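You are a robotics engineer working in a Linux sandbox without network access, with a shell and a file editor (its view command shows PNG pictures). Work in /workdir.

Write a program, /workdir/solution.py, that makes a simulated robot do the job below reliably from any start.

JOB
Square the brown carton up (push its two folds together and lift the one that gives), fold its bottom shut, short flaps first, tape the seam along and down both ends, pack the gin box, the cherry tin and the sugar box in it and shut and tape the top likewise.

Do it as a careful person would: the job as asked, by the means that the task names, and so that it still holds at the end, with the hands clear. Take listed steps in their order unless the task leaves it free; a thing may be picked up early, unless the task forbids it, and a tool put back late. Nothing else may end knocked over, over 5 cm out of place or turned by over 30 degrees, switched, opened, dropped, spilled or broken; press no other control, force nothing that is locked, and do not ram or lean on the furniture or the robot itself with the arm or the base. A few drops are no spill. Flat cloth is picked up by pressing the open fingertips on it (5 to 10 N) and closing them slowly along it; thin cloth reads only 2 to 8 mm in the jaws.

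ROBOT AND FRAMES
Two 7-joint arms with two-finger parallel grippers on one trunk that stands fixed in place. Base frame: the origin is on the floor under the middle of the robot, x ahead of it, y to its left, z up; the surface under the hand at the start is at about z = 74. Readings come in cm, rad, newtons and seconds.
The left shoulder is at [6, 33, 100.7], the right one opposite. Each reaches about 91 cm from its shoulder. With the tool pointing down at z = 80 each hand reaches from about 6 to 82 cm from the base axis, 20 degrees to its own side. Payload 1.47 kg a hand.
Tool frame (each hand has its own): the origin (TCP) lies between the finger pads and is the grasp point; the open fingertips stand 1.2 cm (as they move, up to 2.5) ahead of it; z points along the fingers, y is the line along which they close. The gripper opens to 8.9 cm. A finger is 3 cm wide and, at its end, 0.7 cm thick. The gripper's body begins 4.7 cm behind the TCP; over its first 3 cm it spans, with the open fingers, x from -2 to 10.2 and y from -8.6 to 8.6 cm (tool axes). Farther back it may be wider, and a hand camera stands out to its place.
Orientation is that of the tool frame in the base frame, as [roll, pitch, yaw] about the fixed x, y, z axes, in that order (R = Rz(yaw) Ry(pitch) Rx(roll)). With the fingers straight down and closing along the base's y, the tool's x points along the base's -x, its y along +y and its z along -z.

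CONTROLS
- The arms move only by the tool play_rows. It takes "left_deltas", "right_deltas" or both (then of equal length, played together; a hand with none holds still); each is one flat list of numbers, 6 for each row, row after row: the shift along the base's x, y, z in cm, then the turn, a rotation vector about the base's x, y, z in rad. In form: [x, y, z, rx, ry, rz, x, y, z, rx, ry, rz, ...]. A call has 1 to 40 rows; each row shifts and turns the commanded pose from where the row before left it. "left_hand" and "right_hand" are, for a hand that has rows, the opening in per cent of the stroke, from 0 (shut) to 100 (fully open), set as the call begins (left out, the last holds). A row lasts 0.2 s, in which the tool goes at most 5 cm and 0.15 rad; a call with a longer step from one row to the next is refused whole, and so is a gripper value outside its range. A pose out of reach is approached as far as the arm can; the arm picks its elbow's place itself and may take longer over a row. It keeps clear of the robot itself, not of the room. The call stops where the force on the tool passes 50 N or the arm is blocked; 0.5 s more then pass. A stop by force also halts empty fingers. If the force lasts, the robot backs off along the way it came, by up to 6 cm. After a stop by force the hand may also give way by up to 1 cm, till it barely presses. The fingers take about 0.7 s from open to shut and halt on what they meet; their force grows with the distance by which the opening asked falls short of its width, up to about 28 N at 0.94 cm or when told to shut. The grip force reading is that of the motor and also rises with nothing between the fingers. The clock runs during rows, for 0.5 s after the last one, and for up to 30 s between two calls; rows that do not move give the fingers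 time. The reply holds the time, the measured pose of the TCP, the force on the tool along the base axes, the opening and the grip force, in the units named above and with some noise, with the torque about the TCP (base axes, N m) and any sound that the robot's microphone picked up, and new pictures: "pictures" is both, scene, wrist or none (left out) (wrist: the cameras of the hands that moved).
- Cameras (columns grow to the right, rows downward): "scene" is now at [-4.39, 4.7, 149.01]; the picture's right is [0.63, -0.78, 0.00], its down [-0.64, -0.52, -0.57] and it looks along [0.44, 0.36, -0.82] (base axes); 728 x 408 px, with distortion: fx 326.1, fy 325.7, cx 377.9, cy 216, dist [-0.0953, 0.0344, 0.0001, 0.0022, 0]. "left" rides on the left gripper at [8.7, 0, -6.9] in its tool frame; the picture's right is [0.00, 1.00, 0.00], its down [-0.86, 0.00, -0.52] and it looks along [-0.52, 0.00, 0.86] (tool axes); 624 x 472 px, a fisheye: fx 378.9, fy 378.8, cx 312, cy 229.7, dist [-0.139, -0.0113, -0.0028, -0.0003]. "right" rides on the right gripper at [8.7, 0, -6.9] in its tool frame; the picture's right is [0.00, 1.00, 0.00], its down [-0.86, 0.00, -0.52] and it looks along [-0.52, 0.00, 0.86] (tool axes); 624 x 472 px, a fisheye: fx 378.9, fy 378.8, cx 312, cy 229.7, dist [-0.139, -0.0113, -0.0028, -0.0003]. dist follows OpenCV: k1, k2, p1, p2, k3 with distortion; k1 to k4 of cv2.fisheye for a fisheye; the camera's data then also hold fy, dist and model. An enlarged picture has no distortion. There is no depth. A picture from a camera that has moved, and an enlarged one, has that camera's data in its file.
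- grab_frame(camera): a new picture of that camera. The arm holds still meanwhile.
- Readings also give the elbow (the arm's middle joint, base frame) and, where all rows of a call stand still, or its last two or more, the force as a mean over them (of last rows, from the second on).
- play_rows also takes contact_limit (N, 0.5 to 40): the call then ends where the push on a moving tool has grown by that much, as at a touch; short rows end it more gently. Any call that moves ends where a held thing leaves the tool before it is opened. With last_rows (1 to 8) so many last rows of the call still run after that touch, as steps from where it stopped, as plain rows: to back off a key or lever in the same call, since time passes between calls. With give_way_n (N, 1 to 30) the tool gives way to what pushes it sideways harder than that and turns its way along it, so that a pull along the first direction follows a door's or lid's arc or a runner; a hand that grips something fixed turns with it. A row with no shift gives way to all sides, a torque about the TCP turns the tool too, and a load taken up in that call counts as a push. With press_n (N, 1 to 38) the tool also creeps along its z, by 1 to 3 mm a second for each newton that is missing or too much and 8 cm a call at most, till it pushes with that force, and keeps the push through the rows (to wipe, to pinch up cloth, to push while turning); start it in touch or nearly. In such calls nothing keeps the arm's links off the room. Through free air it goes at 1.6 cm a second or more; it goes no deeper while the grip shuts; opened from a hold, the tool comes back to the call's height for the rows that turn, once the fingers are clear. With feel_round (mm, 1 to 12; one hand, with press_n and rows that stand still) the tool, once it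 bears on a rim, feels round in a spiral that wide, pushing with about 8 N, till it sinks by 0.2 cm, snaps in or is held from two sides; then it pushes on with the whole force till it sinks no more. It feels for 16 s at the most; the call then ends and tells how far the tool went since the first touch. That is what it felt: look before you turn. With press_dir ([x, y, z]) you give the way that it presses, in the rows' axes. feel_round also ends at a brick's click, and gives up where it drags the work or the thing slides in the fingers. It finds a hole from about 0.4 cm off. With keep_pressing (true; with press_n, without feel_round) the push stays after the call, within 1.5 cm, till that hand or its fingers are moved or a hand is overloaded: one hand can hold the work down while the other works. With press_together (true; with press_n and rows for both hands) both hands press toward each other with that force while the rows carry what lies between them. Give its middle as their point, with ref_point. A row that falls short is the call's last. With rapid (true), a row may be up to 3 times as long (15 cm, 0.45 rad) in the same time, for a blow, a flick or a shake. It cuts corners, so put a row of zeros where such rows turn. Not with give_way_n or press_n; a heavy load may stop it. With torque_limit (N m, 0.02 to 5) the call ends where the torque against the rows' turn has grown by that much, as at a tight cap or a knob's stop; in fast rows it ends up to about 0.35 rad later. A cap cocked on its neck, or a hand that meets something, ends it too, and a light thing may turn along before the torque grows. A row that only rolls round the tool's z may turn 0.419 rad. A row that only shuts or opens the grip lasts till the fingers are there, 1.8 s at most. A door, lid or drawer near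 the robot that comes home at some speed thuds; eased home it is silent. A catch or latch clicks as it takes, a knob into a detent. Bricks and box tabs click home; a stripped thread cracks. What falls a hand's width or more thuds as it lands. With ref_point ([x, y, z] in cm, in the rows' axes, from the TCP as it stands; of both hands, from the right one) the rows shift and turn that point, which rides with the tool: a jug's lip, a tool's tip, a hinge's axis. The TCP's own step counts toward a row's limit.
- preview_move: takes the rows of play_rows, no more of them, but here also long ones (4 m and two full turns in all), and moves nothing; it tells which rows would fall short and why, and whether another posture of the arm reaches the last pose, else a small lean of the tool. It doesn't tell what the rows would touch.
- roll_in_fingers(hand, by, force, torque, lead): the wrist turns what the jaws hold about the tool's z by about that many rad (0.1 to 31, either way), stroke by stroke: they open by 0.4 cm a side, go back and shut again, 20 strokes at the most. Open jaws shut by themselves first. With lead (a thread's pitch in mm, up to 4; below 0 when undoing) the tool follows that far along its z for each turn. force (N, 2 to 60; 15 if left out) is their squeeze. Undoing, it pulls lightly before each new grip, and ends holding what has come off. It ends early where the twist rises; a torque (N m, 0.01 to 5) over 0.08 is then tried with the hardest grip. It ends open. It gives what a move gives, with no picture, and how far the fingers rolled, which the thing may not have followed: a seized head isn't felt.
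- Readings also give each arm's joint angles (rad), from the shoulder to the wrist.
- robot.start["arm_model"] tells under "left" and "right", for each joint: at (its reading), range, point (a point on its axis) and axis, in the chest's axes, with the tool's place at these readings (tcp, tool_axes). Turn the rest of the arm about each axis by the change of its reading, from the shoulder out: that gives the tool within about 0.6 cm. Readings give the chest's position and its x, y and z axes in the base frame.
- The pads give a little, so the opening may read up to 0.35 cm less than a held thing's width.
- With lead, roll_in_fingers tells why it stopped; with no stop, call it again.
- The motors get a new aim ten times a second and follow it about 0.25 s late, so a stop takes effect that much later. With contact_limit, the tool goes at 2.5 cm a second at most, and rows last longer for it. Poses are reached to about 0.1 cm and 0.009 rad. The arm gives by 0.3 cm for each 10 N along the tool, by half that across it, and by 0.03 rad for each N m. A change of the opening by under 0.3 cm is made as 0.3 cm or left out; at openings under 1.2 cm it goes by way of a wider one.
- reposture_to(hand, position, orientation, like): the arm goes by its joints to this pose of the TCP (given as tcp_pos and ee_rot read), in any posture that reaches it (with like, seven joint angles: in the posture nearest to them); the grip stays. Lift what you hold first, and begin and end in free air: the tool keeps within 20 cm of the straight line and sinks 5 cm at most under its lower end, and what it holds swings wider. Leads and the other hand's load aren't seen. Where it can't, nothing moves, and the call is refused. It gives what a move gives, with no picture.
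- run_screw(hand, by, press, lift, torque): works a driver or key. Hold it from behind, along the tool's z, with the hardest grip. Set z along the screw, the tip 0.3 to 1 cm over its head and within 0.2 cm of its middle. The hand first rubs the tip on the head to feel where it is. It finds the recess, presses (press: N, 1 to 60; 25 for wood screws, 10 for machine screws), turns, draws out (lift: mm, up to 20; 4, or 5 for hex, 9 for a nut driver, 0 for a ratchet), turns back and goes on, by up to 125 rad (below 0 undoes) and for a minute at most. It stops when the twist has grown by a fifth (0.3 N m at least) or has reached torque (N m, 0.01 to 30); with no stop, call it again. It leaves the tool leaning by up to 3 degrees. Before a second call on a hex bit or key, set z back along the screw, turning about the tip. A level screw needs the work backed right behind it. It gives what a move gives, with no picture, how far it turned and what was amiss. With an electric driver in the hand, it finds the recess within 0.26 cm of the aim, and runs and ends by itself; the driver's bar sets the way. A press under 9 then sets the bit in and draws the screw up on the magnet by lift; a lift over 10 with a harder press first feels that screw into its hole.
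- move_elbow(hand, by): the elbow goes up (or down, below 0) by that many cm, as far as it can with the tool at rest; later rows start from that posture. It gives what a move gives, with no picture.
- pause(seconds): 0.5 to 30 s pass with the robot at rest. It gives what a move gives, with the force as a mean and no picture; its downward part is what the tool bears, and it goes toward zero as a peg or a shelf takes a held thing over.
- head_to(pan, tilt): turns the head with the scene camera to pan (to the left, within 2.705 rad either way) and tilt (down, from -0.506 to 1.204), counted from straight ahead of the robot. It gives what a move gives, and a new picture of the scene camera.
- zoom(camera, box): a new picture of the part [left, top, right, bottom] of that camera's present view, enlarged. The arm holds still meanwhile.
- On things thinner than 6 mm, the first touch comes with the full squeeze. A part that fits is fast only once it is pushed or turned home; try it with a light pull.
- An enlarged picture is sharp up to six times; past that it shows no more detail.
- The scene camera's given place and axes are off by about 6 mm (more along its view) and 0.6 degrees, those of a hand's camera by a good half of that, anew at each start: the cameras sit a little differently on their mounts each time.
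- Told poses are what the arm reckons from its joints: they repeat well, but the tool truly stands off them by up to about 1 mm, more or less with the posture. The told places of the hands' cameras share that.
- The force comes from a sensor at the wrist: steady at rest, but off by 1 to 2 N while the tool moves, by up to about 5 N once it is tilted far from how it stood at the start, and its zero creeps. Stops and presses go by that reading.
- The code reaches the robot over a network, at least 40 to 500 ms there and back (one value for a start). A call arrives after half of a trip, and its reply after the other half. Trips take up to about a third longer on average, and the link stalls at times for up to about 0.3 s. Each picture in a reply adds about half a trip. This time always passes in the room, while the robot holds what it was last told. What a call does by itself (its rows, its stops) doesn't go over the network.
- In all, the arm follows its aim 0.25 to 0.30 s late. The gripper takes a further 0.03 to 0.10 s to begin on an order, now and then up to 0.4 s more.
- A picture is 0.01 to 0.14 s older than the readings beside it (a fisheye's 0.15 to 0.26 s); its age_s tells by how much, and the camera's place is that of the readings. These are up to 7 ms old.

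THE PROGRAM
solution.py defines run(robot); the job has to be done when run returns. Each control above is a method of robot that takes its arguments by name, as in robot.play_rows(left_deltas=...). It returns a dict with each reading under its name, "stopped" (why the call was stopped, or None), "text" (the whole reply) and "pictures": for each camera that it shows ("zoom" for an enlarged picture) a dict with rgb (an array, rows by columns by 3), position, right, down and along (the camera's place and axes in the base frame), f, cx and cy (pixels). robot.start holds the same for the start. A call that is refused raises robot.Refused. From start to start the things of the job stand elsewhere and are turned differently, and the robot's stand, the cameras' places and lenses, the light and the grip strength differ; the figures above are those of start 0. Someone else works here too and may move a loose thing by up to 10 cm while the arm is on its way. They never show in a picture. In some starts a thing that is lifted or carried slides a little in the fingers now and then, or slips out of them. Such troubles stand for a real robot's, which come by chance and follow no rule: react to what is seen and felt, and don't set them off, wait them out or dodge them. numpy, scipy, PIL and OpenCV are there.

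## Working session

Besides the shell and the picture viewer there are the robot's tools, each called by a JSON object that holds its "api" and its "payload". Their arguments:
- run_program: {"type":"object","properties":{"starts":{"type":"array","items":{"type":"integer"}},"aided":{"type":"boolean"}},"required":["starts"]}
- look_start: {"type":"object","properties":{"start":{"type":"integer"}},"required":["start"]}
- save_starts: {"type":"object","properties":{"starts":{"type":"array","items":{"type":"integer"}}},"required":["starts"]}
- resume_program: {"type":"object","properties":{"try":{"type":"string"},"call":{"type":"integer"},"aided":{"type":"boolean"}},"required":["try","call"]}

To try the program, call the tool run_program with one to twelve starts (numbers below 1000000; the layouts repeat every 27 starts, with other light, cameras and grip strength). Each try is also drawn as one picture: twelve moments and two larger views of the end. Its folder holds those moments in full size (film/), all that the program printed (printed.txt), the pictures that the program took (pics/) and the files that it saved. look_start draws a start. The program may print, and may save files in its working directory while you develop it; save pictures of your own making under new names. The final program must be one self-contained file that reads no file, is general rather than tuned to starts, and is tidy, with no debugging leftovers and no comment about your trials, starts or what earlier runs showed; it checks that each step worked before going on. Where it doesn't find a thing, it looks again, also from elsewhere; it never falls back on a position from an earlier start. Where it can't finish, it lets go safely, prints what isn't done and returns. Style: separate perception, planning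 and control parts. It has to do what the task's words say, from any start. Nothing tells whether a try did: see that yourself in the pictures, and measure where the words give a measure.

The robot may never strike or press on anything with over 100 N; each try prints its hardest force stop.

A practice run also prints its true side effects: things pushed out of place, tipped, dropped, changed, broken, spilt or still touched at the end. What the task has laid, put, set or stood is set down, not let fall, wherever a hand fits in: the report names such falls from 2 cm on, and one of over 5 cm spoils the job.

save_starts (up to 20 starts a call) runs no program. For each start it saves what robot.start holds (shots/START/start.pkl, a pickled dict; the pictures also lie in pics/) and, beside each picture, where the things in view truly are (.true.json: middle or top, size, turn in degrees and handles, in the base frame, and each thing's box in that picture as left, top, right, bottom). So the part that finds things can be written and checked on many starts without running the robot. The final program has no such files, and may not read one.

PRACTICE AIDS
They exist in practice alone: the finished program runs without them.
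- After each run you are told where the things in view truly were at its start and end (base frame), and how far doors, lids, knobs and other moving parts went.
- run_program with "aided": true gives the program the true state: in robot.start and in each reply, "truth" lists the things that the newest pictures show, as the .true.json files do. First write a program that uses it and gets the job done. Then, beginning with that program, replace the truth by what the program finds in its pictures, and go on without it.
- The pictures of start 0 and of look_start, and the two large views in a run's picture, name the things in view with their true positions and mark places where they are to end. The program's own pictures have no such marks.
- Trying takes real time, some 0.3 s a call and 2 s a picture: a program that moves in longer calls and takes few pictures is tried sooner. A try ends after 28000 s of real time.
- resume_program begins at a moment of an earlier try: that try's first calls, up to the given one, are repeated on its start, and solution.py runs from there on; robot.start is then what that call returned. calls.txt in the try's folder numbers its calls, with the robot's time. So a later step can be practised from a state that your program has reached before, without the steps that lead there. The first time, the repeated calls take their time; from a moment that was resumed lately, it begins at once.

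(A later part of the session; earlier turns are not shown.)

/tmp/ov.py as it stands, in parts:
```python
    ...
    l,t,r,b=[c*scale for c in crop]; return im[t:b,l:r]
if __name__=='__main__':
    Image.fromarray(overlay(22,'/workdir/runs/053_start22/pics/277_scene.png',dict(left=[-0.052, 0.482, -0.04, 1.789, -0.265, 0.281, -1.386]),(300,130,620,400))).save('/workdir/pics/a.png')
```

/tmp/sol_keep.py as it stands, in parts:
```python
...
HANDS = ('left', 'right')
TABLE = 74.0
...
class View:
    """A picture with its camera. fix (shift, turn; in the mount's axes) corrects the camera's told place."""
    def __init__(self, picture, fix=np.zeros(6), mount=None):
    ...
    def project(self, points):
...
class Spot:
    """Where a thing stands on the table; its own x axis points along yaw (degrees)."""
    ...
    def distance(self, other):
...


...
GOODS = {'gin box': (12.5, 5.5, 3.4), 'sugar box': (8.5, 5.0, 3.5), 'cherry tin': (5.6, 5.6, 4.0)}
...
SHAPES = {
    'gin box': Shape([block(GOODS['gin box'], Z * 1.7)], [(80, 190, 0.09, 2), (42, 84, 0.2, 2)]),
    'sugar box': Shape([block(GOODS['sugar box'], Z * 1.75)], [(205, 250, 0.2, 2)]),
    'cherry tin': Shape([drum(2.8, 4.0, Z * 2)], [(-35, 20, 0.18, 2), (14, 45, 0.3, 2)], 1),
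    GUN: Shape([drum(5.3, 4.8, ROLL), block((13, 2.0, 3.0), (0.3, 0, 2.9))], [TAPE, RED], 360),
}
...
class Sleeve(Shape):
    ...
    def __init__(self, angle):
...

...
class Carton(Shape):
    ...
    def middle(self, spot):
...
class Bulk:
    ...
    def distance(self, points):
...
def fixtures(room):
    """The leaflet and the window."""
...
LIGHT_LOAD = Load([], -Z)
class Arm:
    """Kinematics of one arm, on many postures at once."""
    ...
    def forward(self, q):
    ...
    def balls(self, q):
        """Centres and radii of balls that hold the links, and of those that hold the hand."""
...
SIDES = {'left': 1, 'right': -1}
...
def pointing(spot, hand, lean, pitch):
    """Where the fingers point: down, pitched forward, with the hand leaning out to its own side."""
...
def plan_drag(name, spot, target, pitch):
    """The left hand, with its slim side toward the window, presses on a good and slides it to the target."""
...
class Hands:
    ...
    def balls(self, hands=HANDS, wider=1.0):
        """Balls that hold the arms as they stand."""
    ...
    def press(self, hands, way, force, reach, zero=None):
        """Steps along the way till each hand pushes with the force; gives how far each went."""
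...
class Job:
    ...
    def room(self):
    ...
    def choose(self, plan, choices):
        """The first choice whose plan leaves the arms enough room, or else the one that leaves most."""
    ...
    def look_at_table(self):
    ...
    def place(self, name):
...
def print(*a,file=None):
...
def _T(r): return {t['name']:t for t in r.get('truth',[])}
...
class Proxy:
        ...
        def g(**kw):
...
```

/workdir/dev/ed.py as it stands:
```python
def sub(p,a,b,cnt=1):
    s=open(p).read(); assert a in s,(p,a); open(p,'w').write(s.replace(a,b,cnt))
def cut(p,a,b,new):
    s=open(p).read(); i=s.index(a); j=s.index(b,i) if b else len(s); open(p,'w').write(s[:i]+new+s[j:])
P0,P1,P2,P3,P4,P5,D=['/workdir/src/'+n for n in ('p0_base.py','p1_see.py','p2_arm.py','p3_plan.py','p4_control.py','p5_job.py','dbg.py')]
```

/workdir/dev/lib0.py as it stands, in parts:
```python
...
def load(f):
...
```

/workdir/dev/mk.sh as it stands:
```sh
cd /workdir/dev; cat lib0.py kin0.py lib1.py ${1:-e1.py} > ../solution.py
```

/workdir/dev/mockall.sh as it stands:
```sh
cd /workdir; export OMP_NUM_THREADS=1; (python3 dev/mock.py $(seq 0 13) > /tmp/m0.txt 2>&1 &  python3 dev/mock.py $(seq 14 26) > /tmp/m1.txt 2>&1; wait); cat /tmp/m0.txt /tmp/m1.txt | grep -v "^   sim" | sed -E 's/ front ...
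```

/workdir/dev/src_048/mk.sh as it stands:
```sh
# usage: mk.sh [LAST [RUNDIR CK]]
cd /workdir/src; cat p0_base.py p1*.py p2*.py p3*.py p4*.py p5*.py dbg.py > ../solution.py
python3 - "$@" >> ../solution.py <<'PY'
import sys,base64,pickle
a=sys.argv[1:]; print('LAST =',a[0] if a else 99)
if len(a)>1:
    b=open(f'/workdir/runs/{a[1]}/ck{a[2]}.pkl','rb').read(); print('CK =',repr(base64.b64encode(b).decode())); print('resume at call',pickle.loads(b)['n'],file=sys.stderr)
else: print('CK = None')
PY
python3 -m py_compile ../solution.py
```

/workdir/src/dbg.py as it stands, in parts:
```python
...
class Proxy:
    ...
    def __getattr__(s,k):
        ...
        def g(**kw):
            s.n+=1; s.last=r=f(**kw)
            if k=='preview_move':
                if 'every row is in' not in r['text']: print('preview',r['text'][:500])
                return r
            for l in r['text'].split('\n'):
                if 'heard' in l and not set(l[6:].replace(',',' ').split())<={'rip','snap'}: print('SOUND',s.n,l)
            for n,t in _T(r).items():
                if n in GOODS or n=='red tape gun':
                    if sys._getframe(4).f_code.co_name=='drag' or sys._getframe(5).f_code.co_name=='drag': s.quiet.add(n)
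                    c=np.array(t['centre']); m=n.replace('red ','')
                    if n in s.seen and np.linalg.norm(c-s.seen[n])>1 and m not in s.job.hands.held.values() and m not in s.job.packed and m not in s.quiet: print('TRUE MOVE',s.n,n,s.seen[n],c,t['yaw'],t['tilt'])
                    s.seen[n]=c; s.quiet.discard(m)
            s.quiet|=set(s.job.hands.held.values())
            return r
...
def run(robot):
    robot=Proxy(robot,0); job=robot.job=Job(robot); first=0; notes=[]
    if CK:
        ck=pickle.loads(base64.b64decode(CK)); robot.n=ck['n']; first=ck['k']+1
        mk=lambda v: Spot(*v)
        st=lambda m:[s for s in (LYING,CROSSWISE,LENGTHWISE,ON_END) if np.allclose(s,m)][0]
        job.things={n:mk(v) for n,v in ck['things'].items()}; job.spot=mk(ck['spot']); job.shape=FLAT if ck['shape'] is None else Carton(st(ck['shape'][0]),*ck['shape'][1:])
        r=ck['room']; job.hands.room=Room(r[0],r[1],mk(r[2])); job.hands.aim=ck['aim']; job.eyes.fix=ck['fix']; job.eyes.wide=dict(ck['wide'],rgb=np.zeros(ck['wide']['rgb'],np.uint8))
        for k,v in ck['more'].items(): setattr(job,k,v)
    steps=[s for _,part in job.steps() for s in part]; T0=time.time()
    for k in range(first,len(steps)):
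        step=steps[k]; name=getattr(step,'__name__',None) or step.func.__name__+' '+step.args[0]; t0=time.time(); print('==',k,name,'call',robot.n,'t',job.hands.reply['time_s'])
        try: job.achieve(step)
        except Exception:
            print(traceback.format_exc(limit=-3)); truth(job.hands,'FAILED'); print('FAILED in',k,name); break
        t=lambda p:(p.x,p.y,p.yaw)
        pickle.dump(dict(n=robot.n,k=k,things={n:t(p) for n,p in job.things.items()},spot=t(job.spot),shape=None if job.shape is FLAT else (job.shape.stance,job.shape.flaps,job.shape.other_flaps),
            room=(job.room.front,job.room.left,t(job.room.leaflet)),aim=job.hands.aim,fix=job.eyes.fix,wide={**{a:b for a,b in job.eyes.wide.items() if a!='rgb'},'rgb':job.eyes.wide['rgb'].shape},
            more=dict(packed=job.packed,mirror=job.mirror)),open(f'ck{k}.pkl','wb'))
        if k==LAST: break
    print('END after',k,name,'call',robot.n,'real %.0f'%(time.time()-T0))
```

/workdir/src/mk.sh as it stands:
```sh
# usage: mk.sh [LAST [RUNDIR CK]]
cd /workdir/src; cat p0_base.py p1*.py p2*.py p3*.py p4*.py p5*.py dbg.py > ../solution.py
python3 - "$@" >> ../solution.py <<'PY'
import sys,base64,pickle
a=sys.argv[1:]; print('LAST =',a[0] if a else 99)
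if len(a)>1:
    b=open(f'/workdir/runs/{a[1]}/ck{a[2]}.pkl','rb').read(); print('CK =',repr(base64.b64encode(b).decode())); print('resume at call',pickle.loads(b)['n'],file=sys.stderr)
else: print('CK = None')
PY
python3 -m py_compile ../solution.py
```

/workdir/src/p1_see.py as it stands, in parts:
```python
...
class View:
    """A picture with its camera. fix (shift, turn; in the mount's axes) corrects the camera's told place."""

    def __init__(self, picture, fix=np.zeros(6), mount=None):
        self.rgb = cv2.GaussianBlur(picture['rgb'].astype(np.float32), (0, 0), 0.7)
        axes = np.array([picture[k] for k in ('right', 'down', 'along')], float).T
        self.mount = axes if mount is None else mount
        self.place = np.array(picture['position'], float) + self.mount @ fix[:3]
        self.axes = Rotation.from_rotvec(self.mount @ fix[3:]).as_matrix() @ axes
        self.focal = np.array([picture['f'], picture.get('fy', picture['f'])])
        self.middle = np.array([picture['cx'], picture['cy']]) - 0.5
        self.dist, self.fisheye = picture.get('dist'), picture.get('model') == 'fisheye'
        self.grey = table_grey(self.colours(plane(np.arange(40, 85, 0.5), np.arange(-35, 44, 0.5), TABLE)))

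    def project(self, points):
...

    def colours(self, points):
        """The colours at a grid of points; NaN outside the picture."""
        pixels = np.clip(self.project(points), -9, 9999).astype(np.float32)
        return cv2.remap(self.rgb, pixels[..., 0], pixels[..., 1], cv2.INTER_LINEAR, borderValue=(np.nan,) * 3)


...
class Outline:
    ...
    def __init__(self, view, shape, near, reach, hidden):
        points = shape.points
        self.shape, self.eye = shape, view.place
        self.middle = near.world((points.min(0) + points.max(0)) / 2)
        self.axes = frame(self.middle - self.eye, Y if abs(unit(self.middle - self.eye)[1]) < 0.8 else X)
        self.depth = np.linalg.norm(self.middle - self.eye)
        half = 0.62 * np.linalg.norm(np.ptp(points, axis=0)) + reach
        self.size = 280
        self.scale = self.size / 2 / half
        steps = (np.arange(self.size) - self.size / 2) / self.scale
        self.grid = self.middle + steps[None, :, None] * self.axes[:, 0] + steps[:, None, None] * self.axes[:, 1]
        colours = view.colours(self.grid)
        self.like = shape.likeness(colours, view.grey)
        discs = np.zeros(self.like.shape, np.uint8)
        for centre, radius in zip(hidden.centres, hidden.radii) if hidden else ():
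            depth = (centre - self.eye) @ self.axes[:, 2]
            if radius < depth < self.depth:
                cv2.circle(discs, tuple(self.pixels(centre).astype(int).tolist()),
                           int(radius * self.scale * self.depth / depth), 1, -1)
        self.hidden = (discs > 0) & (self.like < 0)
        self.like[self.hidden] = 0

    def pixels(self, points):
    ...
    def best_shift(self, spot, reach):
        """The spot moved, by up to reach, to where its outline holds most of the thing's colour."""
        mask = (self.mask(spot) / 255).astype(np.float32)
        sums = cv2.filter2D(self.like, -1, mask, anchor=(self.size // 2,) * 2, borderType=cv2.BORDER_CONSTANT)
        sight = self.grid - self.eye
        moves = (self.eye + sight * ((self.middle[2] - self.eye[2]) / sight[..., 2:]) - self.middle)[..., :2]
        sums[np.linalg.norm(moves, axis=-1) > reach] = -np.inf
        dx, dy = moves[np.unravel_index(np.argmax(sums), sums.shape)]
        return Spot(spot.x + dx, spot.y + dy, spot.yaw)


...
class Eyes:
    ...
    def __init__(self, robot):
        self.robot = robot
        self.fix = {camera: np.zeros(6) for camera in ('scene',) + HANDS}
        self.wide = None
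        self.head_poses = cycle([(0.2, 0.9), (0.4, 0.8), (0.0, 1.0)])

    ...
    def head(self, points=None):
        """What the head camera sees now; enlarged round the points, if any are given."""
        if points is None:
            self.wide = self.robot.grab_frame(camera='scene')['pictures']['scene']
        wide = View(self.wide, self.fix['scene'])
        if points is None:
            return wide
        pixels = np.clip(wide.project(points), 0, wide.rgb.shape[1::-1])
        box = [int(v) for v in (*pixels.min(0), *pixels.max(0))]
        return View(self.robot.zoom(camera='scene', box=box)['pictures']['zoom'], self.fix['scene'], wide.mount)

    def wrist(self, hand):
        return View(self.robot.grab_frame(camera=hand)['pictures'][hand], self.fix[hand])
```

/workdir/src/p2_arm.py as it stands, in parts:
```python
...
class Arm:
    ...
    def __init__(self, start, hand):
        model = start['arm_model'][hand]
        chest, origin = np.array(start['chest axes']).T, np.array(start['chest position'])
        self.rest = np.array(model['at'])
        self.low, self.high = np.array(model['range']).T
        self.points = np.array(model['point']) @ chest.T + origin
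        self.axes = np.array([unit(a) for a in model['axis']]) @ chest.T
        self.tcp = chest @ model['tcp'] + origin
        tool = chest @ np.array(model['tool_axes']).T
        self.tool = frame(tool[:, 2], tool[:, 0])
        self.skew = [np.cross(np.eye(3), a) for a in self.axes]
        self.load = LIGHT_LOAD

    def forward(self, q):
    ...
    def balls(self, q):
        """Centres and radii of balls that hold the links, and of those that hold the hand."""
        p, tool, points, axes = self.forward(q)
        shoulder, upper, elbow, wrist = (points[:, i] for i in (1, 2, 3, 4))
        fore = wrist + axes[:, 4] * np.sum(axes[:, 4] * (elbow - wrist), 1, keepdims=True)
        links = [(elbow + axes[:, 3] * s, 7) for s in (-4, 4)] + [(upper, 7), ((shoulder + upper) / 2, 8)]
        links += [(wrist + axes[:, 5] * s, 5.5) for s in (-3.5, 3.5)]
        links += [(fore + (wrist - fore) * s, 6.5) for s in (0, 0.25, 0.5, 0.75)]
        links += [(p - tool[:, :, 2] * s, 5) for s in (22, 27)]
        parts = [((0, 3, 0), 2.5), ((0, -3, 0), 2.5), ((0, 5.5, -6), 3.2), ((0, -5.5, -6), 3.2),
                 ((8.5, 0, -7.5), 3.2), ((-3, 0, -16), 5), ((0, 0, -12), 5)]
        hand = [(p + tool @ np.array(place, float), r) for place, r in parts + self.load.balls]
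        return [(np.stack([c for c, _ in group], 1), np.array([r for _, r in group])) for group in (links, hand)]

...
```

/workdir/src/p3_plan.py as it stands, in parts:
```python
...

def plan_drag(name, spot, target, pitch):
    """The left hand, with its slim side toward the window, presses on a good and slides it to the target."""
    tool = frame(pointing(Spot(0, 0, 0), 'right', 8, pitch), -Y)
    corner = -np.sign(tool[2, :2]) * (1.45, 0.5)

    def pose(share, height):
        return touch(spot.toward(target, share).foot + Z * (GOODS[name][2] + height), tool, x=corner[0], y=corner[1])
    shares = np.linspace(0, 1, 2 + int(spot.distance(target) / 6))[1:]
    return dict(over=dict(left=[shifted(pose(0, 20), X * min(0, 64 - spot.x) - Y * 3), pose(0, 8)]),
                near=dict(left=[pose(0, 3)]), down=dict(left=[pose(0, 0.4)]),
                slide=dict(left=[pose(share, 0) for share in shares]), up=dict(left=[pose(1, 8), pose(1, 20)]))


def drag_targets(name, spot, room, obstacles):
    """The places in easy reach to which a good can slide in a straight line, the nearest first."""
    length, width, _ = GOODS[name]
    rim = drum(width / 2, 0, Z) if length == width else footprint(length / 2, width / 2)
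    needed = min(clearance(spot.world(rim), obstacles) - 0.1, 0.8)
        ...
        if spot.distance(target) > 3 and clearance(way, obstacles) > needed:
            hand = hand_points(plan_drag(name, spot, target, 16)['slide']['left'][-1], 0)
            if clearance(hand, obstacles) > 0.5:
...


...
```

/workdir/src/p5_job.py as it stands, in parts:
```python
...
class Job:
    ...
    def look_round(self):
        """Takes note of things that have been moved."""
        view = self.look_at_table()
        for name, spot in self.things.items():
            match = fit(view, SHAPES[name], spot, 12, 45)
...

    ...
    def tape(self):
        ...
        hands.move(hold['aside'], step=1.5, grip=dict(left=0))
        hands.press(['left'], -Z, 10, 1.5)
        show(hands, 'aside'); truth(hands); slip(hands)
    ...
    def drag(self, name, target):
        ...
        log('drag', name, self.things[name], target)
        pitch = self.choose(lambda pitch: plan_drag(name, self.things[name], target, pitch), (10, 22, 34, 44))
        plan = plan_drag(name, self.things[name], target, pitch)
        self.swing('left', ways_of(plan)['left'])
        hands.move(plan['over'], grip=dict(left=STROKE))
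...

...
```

```bash
cd /workdir; cp /tmp/sol_keep.py solution.py; ls runs/054_start22/pics; cat > /tmp/ov2.py <<'E'
exec(open('/tmp/ov.py').read().split("if __name__")[0])
import glob
Zs=sorted(glob.glob('/workdir/runs/054_start22/pics/*zoom.png'))
Q=[[-1.059, 0.337, -0.014, 1.419, 0.003, 0.78, -0.003],[-1.023, -0.103, -0.044, 1.831, -0.005, 1.408, 0.003]]
st=pickle.load(open('/workdir/shots/22/start.pkl','rb')); a=Arm(st,'right'); ims=[]
for png,q in zip(Zs,Q):
    j=json.load(open(png.replace('.png','.json'))); j['rgb']=np.array(Image.open(png).convert('RGB')); v=View(j); im=j['rgb'].copy()
    p,tool,P,A=a.forward(np.array([q]))
    for i in (1,3,5):
        for s in range(-14,15,2):
            u=v.project(P[0,i]+A[0,i]*s); cv2.circle(im,tuple(u.round().astype(int).tolist()),2,(255,0,0) if s>0 else (0,0,255) if s<0 else (0,255,0),-1)
    ims.append(im); print(im.shape)
Image.fromarray(np.hstack(ims)).save('/workdir/pics/a.png')
E
python3 /tmp/ov2.py
```

```text
000_left.json
000_left.png
000_right.json
000_right.png
000_scene.json
000_scene.png
001_scene.json
001_scene.png
005_scene.json
005_scene.png
006_zoom.json
006_zoom.png
008_scene.json
008_scene.png
009_zoom.json
009_zoom.png
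(409, 728, 3)
(409, 728, 3)
```

View /workdir/pics/a.png

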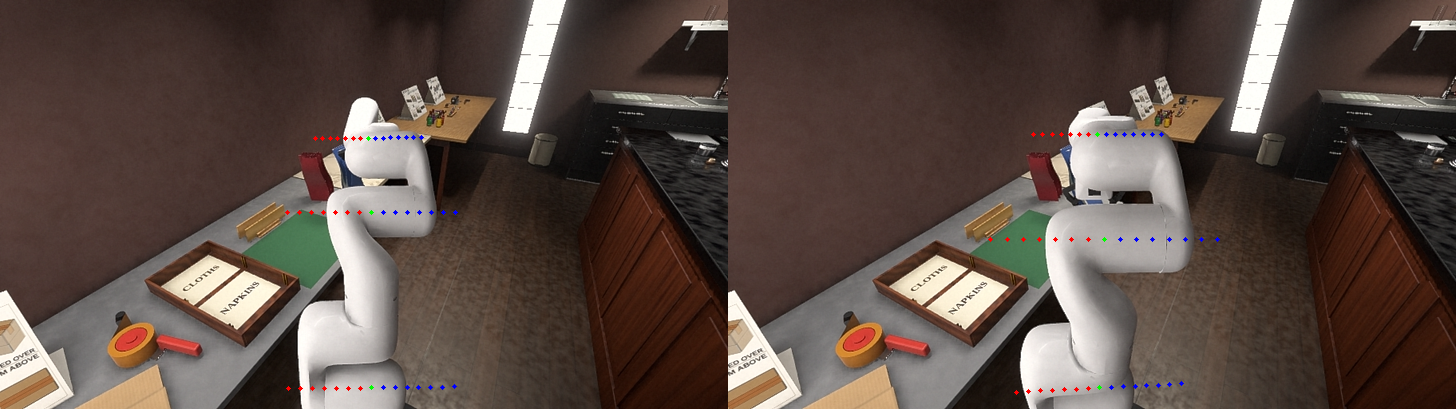

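```bash
cd /workdir; python3 - <<'E'
from PIL import Image
im=Image.open('/workdir/pics/a.png')
a=im.crop((290,80,470,260)).resize((630,630),Image.LANCZOS); b=im.crop((1020,90,1230,300)).resize((630,630),Image.LANCZOS)
o=Image.new('RGB',(1260,630)); o.paste(a,(0,0)); o.paste(b,(630,0)); o.save('/workdir/pics/b.png')
E
```

```text
(no output)
```

View /workdir/pics/b.png

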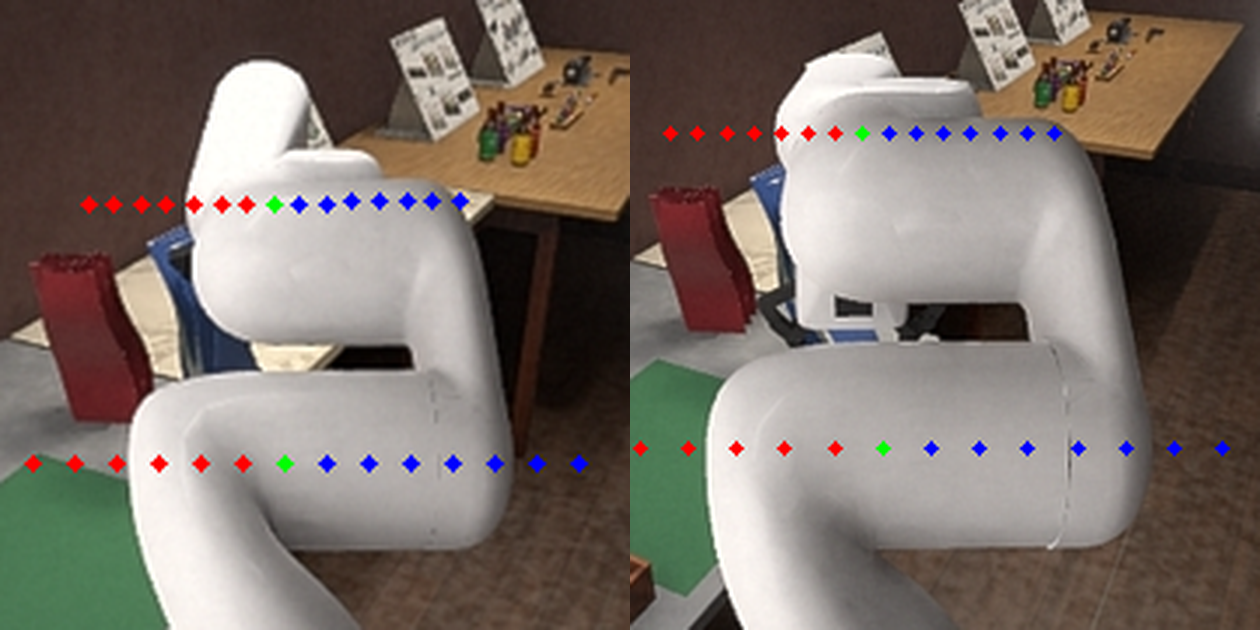

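```bash
cd /workdir; cat > /tmp/ov3.py <<'E'
exec(open('/tmp/ov.py').read().split("if __name__")[0])
import glob
Zs=sorted(glob.glob('/workdir/runs/054_start22/pics/*zoom.png'))
Q=[[-1.059, 0.337, -0.014, 1.419, 0.003, 0.78, -0.003],[-1.023, -0.103, -0.044, 1.831, -0.005, 1.408, 0.003]]
st=pickle.load(open('/workdir/shots/22/start.pkl','rb')); a=Arm(st,'right'); ims=[]
for png,q,(x0,y0,k) in zip(Zs,Q,((290,80,3.5),(292,90,3))):
    j=json.load(open(png.replace('.png','.json'))); j['rgb']=np.array(Image.open(png).convert('RGB')); v=View(j)
    p,tool,P,A=a.forward(np.array([q])); P=P[0];A=A[0]; fore=P[4]+A[4]*(A[4]@(P[3]-P[4]))
    for s in (.2,.3,.4,.5,.6): print(s,[((v.project(fore+(P[4]-fore)*s-A[3]*o)-(x0,y0))*k).round() for o in (0,11)])
E
python3 /tmp/ov3.py
```

```text
0.2 [array([281., 271.]), array([497., 270.])]
0.3 [array([279., 258.]), array([483., 258.])]
0.4 [array([278., 248.]), array([471., 247.])]
0.5 [array([277., 238.]), array([460., 237.])]
0.6 [array([275., 229.]), array([450., 228.])]
0.2 [array([248., 222.]), array([492., 223.])]
0.3 [array([245., 205.]), array([471., 206.])]
0.4 [array([242., 190.]), array([453., 191.])]
0.5 [array([240., 178.]), array([437., 178.])]
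0.6 [array([238., 167.]), array([423., 167.])]
```

```bash
cd /workdir; cat > /tmp/e.py <<'E'
exec(open('/workdir/dev/ed.py').read())
sub(P2,"        self.load = LIGHT_LOAD\n","        self.side, self.load = SIDES[hand], LIGHT_LOAD\n")
sub(P2,"        links = [(elbow + axes[:, 3] * s, 7) for s in (-4, 4)] + [(upper, 7), ((shoulder + upper) / 2, 8)]\n",
"""        out = axes[:, 3] * self.side    # the forearm is cranked to this side
        links = [(elbow + out * 7, 6), (fore + (wrist - fore) * 0.27 + out * 7, 6), (elbow - out * 2, 6)]
        links += [(upper, 7), ((shoulder + upper) / 2, 8)]
""")
sub(P2,"links += [(fore + (wrist - fore) * s, 6.5) for s in (0, 0.25, 0.5, 0.75)]","links += [(fore + (wrist - fore) * s, 6) for s in (0.25, 0.5, 0.75)]")
# off-table pixels
sub(P1,"    def __init__(self, picture, fix=np.zeros(6), mount=None):\n","    def __init__(self, picture, fix=np.zeros(6), front=0.0, mount=None):\n")
sub(P1,"        self.dist, self.fisheye = picture.get('dist'), picture.get('model') == 'fisheye'\n","        self.dist, self.fisheye = picture.get('dist'), picture.get('model') == 'fisheye'\n        self.front = front\n")
sub(P1,'''    """A picture with its camera. fix (shift, turn; in the mount's axes) corrects the camera's told place."""''','''    """A picture with its camera. fix (shift, turn; in the mount's axes) corrects the camera's told place;
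    front is the x of the table's front edge."""''')
sub(P1,'''    def colours(self, points):
''','''    def at_level(self, points, z):
        """Where the lines of sight through the points reach the height z."""
        sight = points - self.place
        return self.place + sight * ((z - self.place[2]) / sight[..., 2:])

    def colours(self, points):
''')
sub(P1,"        self.shape, self.eye = shape, view.place\n","        self.shape, self.view, self.eye = shape, view, view.place\n")
sub(P1,"        self.like[self.hidden] = 0\n","        floor = view.at_level(self.grid, TABLE)[..., 0] < view.front - 1\n        self.like[self.hidden | (floor & (self.like > 0))] = 0\n")
sub(P1,"""        sight = self.grid - self.eye
        moves = (self.eye + sight * ((self.middle[2] - self.eye[2]) / sight[..., 2:]) - self.middle)[..., :2]
""","""        moves = (self.view.at_level(self.grid, self.middle[2]) - self.middle)[..., :2]
""")
sub(P1,"        self.wide = None\n","        self.wide, self.front = None, 0.0\n")
sub(P1,"wide = View(self.wide, self.fix['scene'])","wide = View(self.wide, self.fix['scene'], self.front)")
sub(P1,"        return View(self.robot.zoom(camera='scene', box=box)['pictures']['zoom'], self.fix['scene'], wide.mount)","        zoom = self.robot.zoom(camera='scene', box=box)['pictures']['zoom']\n        return View(zoom, self.fix['scene'], self.front, wide.mount)")
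sub(P1,"['pictures'][hand], self.fix[hand])","['pictures'][hand], self.fix[hand], self.front)")
sub(P5,"        view = self.look_at_table()\n        for name in SHAPES:","        self.eyes.front = room.front\n        view = self.look_at_table()\n        for name in SHAPES:")
sub(D,"job.hands.aim=ck['aim'];","job.hands.aim=ck['aim']; job.eyes.front=r[0];")
sub(P5,"hands.press(['left'], -Z, 10, 1.5)","hands.press(['left'], -Z, 10, 3.0)")
# drag lean
sub(P3,"def plan_drag(name, spot, target, pitch):","def plan_drag(name, spot, target, lean, pitch):")
sub(P3,"pointing(Spot(0, 0, 0), 'right', 8, pitch), -Y)","pointing(Spot(0, 0, 0), 'right', lean, pitch), -Y)")
sub(P3,"plan_drag(name, spot, target, 16)","plan_drag(name, spot, target, 14, 16)")
sub(P5,"""        pitch = self.choose(lambda pitch: plan_drag(name, self.things[name], target, pitch), (10, 22, 34, 44))
        plan = plan_drag(name, self.things[name], target, pitch)
""","""        slants = [(lean, pitch) for lean in (10, 22) for pitch in (10, 22, 34, 44)]
        slant = self.choose(lambda slant: plan_drag(name, self.things[name], target, *slant), slants)
        plan = plan_drag(name, self.things[name], target, *slant)
""")
sub(P5,"            plan = plan_drag(name, self.things[name], target, pitch)","            plan = plan_drag(name, self.things[name], target, *slant)")
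sub(D,"                if 'heard' in l and","                if 'leant' in l: print('SOUND',s.n,l,r.get('left_joint angles'),r.get('right_joint angles'))\n                if 'heard' in l and")
E
python3 /tmp/e.py; sh src/mk.sh; time sh dev/mockall.sh
```

```text
0: [9 tip_upright (46.0 17.2 0.0) jump=0.5] [drag gin box (54.7 52.9 -89.8) (54.5 47.2 -89.8)]
1: [drag gin box (70.5 44.6 -51.4) (68.0 42.8 -51.4)]
2: [gun swings] [8 tip_on_end (48.0 4.8 0.0) jump=0.5] [9 tip_upright (48.0 4.8 0.0) jump=0.5] [drag gin box (70.3 40.3 -8.4) (70.0 36.8 -8.4)]
3:
4: [gun swings]
5: [2 stand_up (47.8 1.8 0.0) l=0.2 win0/play jump=0.4] [3 fold_short_flaps (47.8 1.8 0.0) l=0.3 win0/play] [18 tape (50.2 5.9 0.9) jump=0.4]
6: [gun swings] [8 tip_on_end (48.0 3.2 0.0) jump=0.5] [9 tip_upright (46.0 3.2 0.0) jump=0.4 l=0.2 win0/play] [10 pack gin box (46.0 3.2 0.0) l=0.2 win0/repo]
7: [gun swings] [8 tip_on_end (51.8 4.5 0.0) r=-1.6 table6/play] [9 tip_upright (51.8 4.5 0.0) l=-1.2 win0/play] [drag gin box (80.1 38.6 39.5) (73.8 30.5 39.5)] [10 pack gin box (51.8 4.5 0.0) l=-1.2 win0/repo] [gun swings]
8: [drag gin box (81.2 40.4 13.6) (74.2 37.0 13.6)]
9: [gun swings]
10: [drag sugar box (81.4 43.2 -79.9) (74.2 43.0 -79.9)]
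11: [3 fold_short_flaps (47.0 6.8 0.0) r=0.0 lim5/play] [gun swings]
12: [18 tape (50.0 6.0 1.2) jump=0.4]
13:
14: [2 stand_up (55.8 5.2 0.0) jump=0.4] [gun swings]
15: [0 survey (64.1 9.1 -18.9) l=-2.3 mast3/repo] [drag sugar box (59.0 45.4 -2.4) (58.8 41.8 -2.4)]
16: [gun swings]
17: [gun swings] [drag gin box (72.3 42.9 -74.7) (72.5 38.8 -74.7)]
18: [drag gin box (59.2 53.7 1.9) (58.5 48.5 1.9)] [gun swings]
19: [2 stand_up (52.5 -1.0 0.0) l=0.3 win0/repo] [4 turn_for_taping (55.0 3.0 -12.8) l=0.3 win0/repo] [5 fold_long_flaps (55.0 3.0 -12.8) l=0.0 win1/repo] [6 tape (55.0 3.0 -12.8) l=0.5 win0/repo] [13 turn_for_folding (52.5 -1.0 0.0) l=-1.6 mast3/repo] [14 fold_short_flaps (52.5 -1.0 0.0) l=-1.1 win0/repo]
20:
21:
22: [gun swings] [9 tip_upright (52.2 5.2 0.0) l=0.1 win0/play] [drag cherry tin (69.2 30.0 4.1) (62.2 27.2 4.1)] [drag gin box (81.8 39.7 -31.0) (74.2 37.2 -31.0)] [10 pack gin box (52.2 5.2 0.0) l=0.1 win0/repo]
23: [drag gin box (66.4 45.0 1.0) (65.8 41.8 1.0)]
24: [2 stand_up (46.0 6.8 0.0) jump=0.5] [18 tape (50.0 6.0 1.2) jump=0.4]
25: [drag sugar box (59.6 35.4 10.2) (53.2 31.0 10.2)] [drag cherry tin (70.3 36.7 3.5) (63.2 35.0 3.5)] [drag gin box (82.1 43.3 23.0) (73.2 41.0 23.0)]
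26: [drag gin box (70.7 44.9 46.5) (73.2 42.5 46.5)]
real	3m29.747s
user	6m35.579s
sys	0m0.402s
```

```bash
cd /workdir; cat > /tmp/e.py <<'E'
exec(open('/workdir/dev/ed.py').read())
sub(D,"            for n,t in _T(r).items():\n                if n in GOODS or","""            if k in('play_rows','reposture_to') and s.job.things:
                for hd in HANDS:
                    q=np.array([r[hd+'_joint angles']]); G=s.job.hands.arms[hd].balls(q); c=np.concatenate([g[0] for g in G],1); rr=np.concatenate([g[1] for g in G])
                    for nm,b in zip(('leaf','win'),fixtures(s.job.room)):
                        d=(b.distance(c)-rr)[0]+.5
                        if d.min()<0.7: print('  close',s.n,hd,nm,'ball',d.argmin(),round(d.min(),1),q[0])
            for n,t in _T(r).items():
                if n in GOODS or""")
E
python3 /tmp/e.py; sh src/mk.sh
```

```text
(no output)
```

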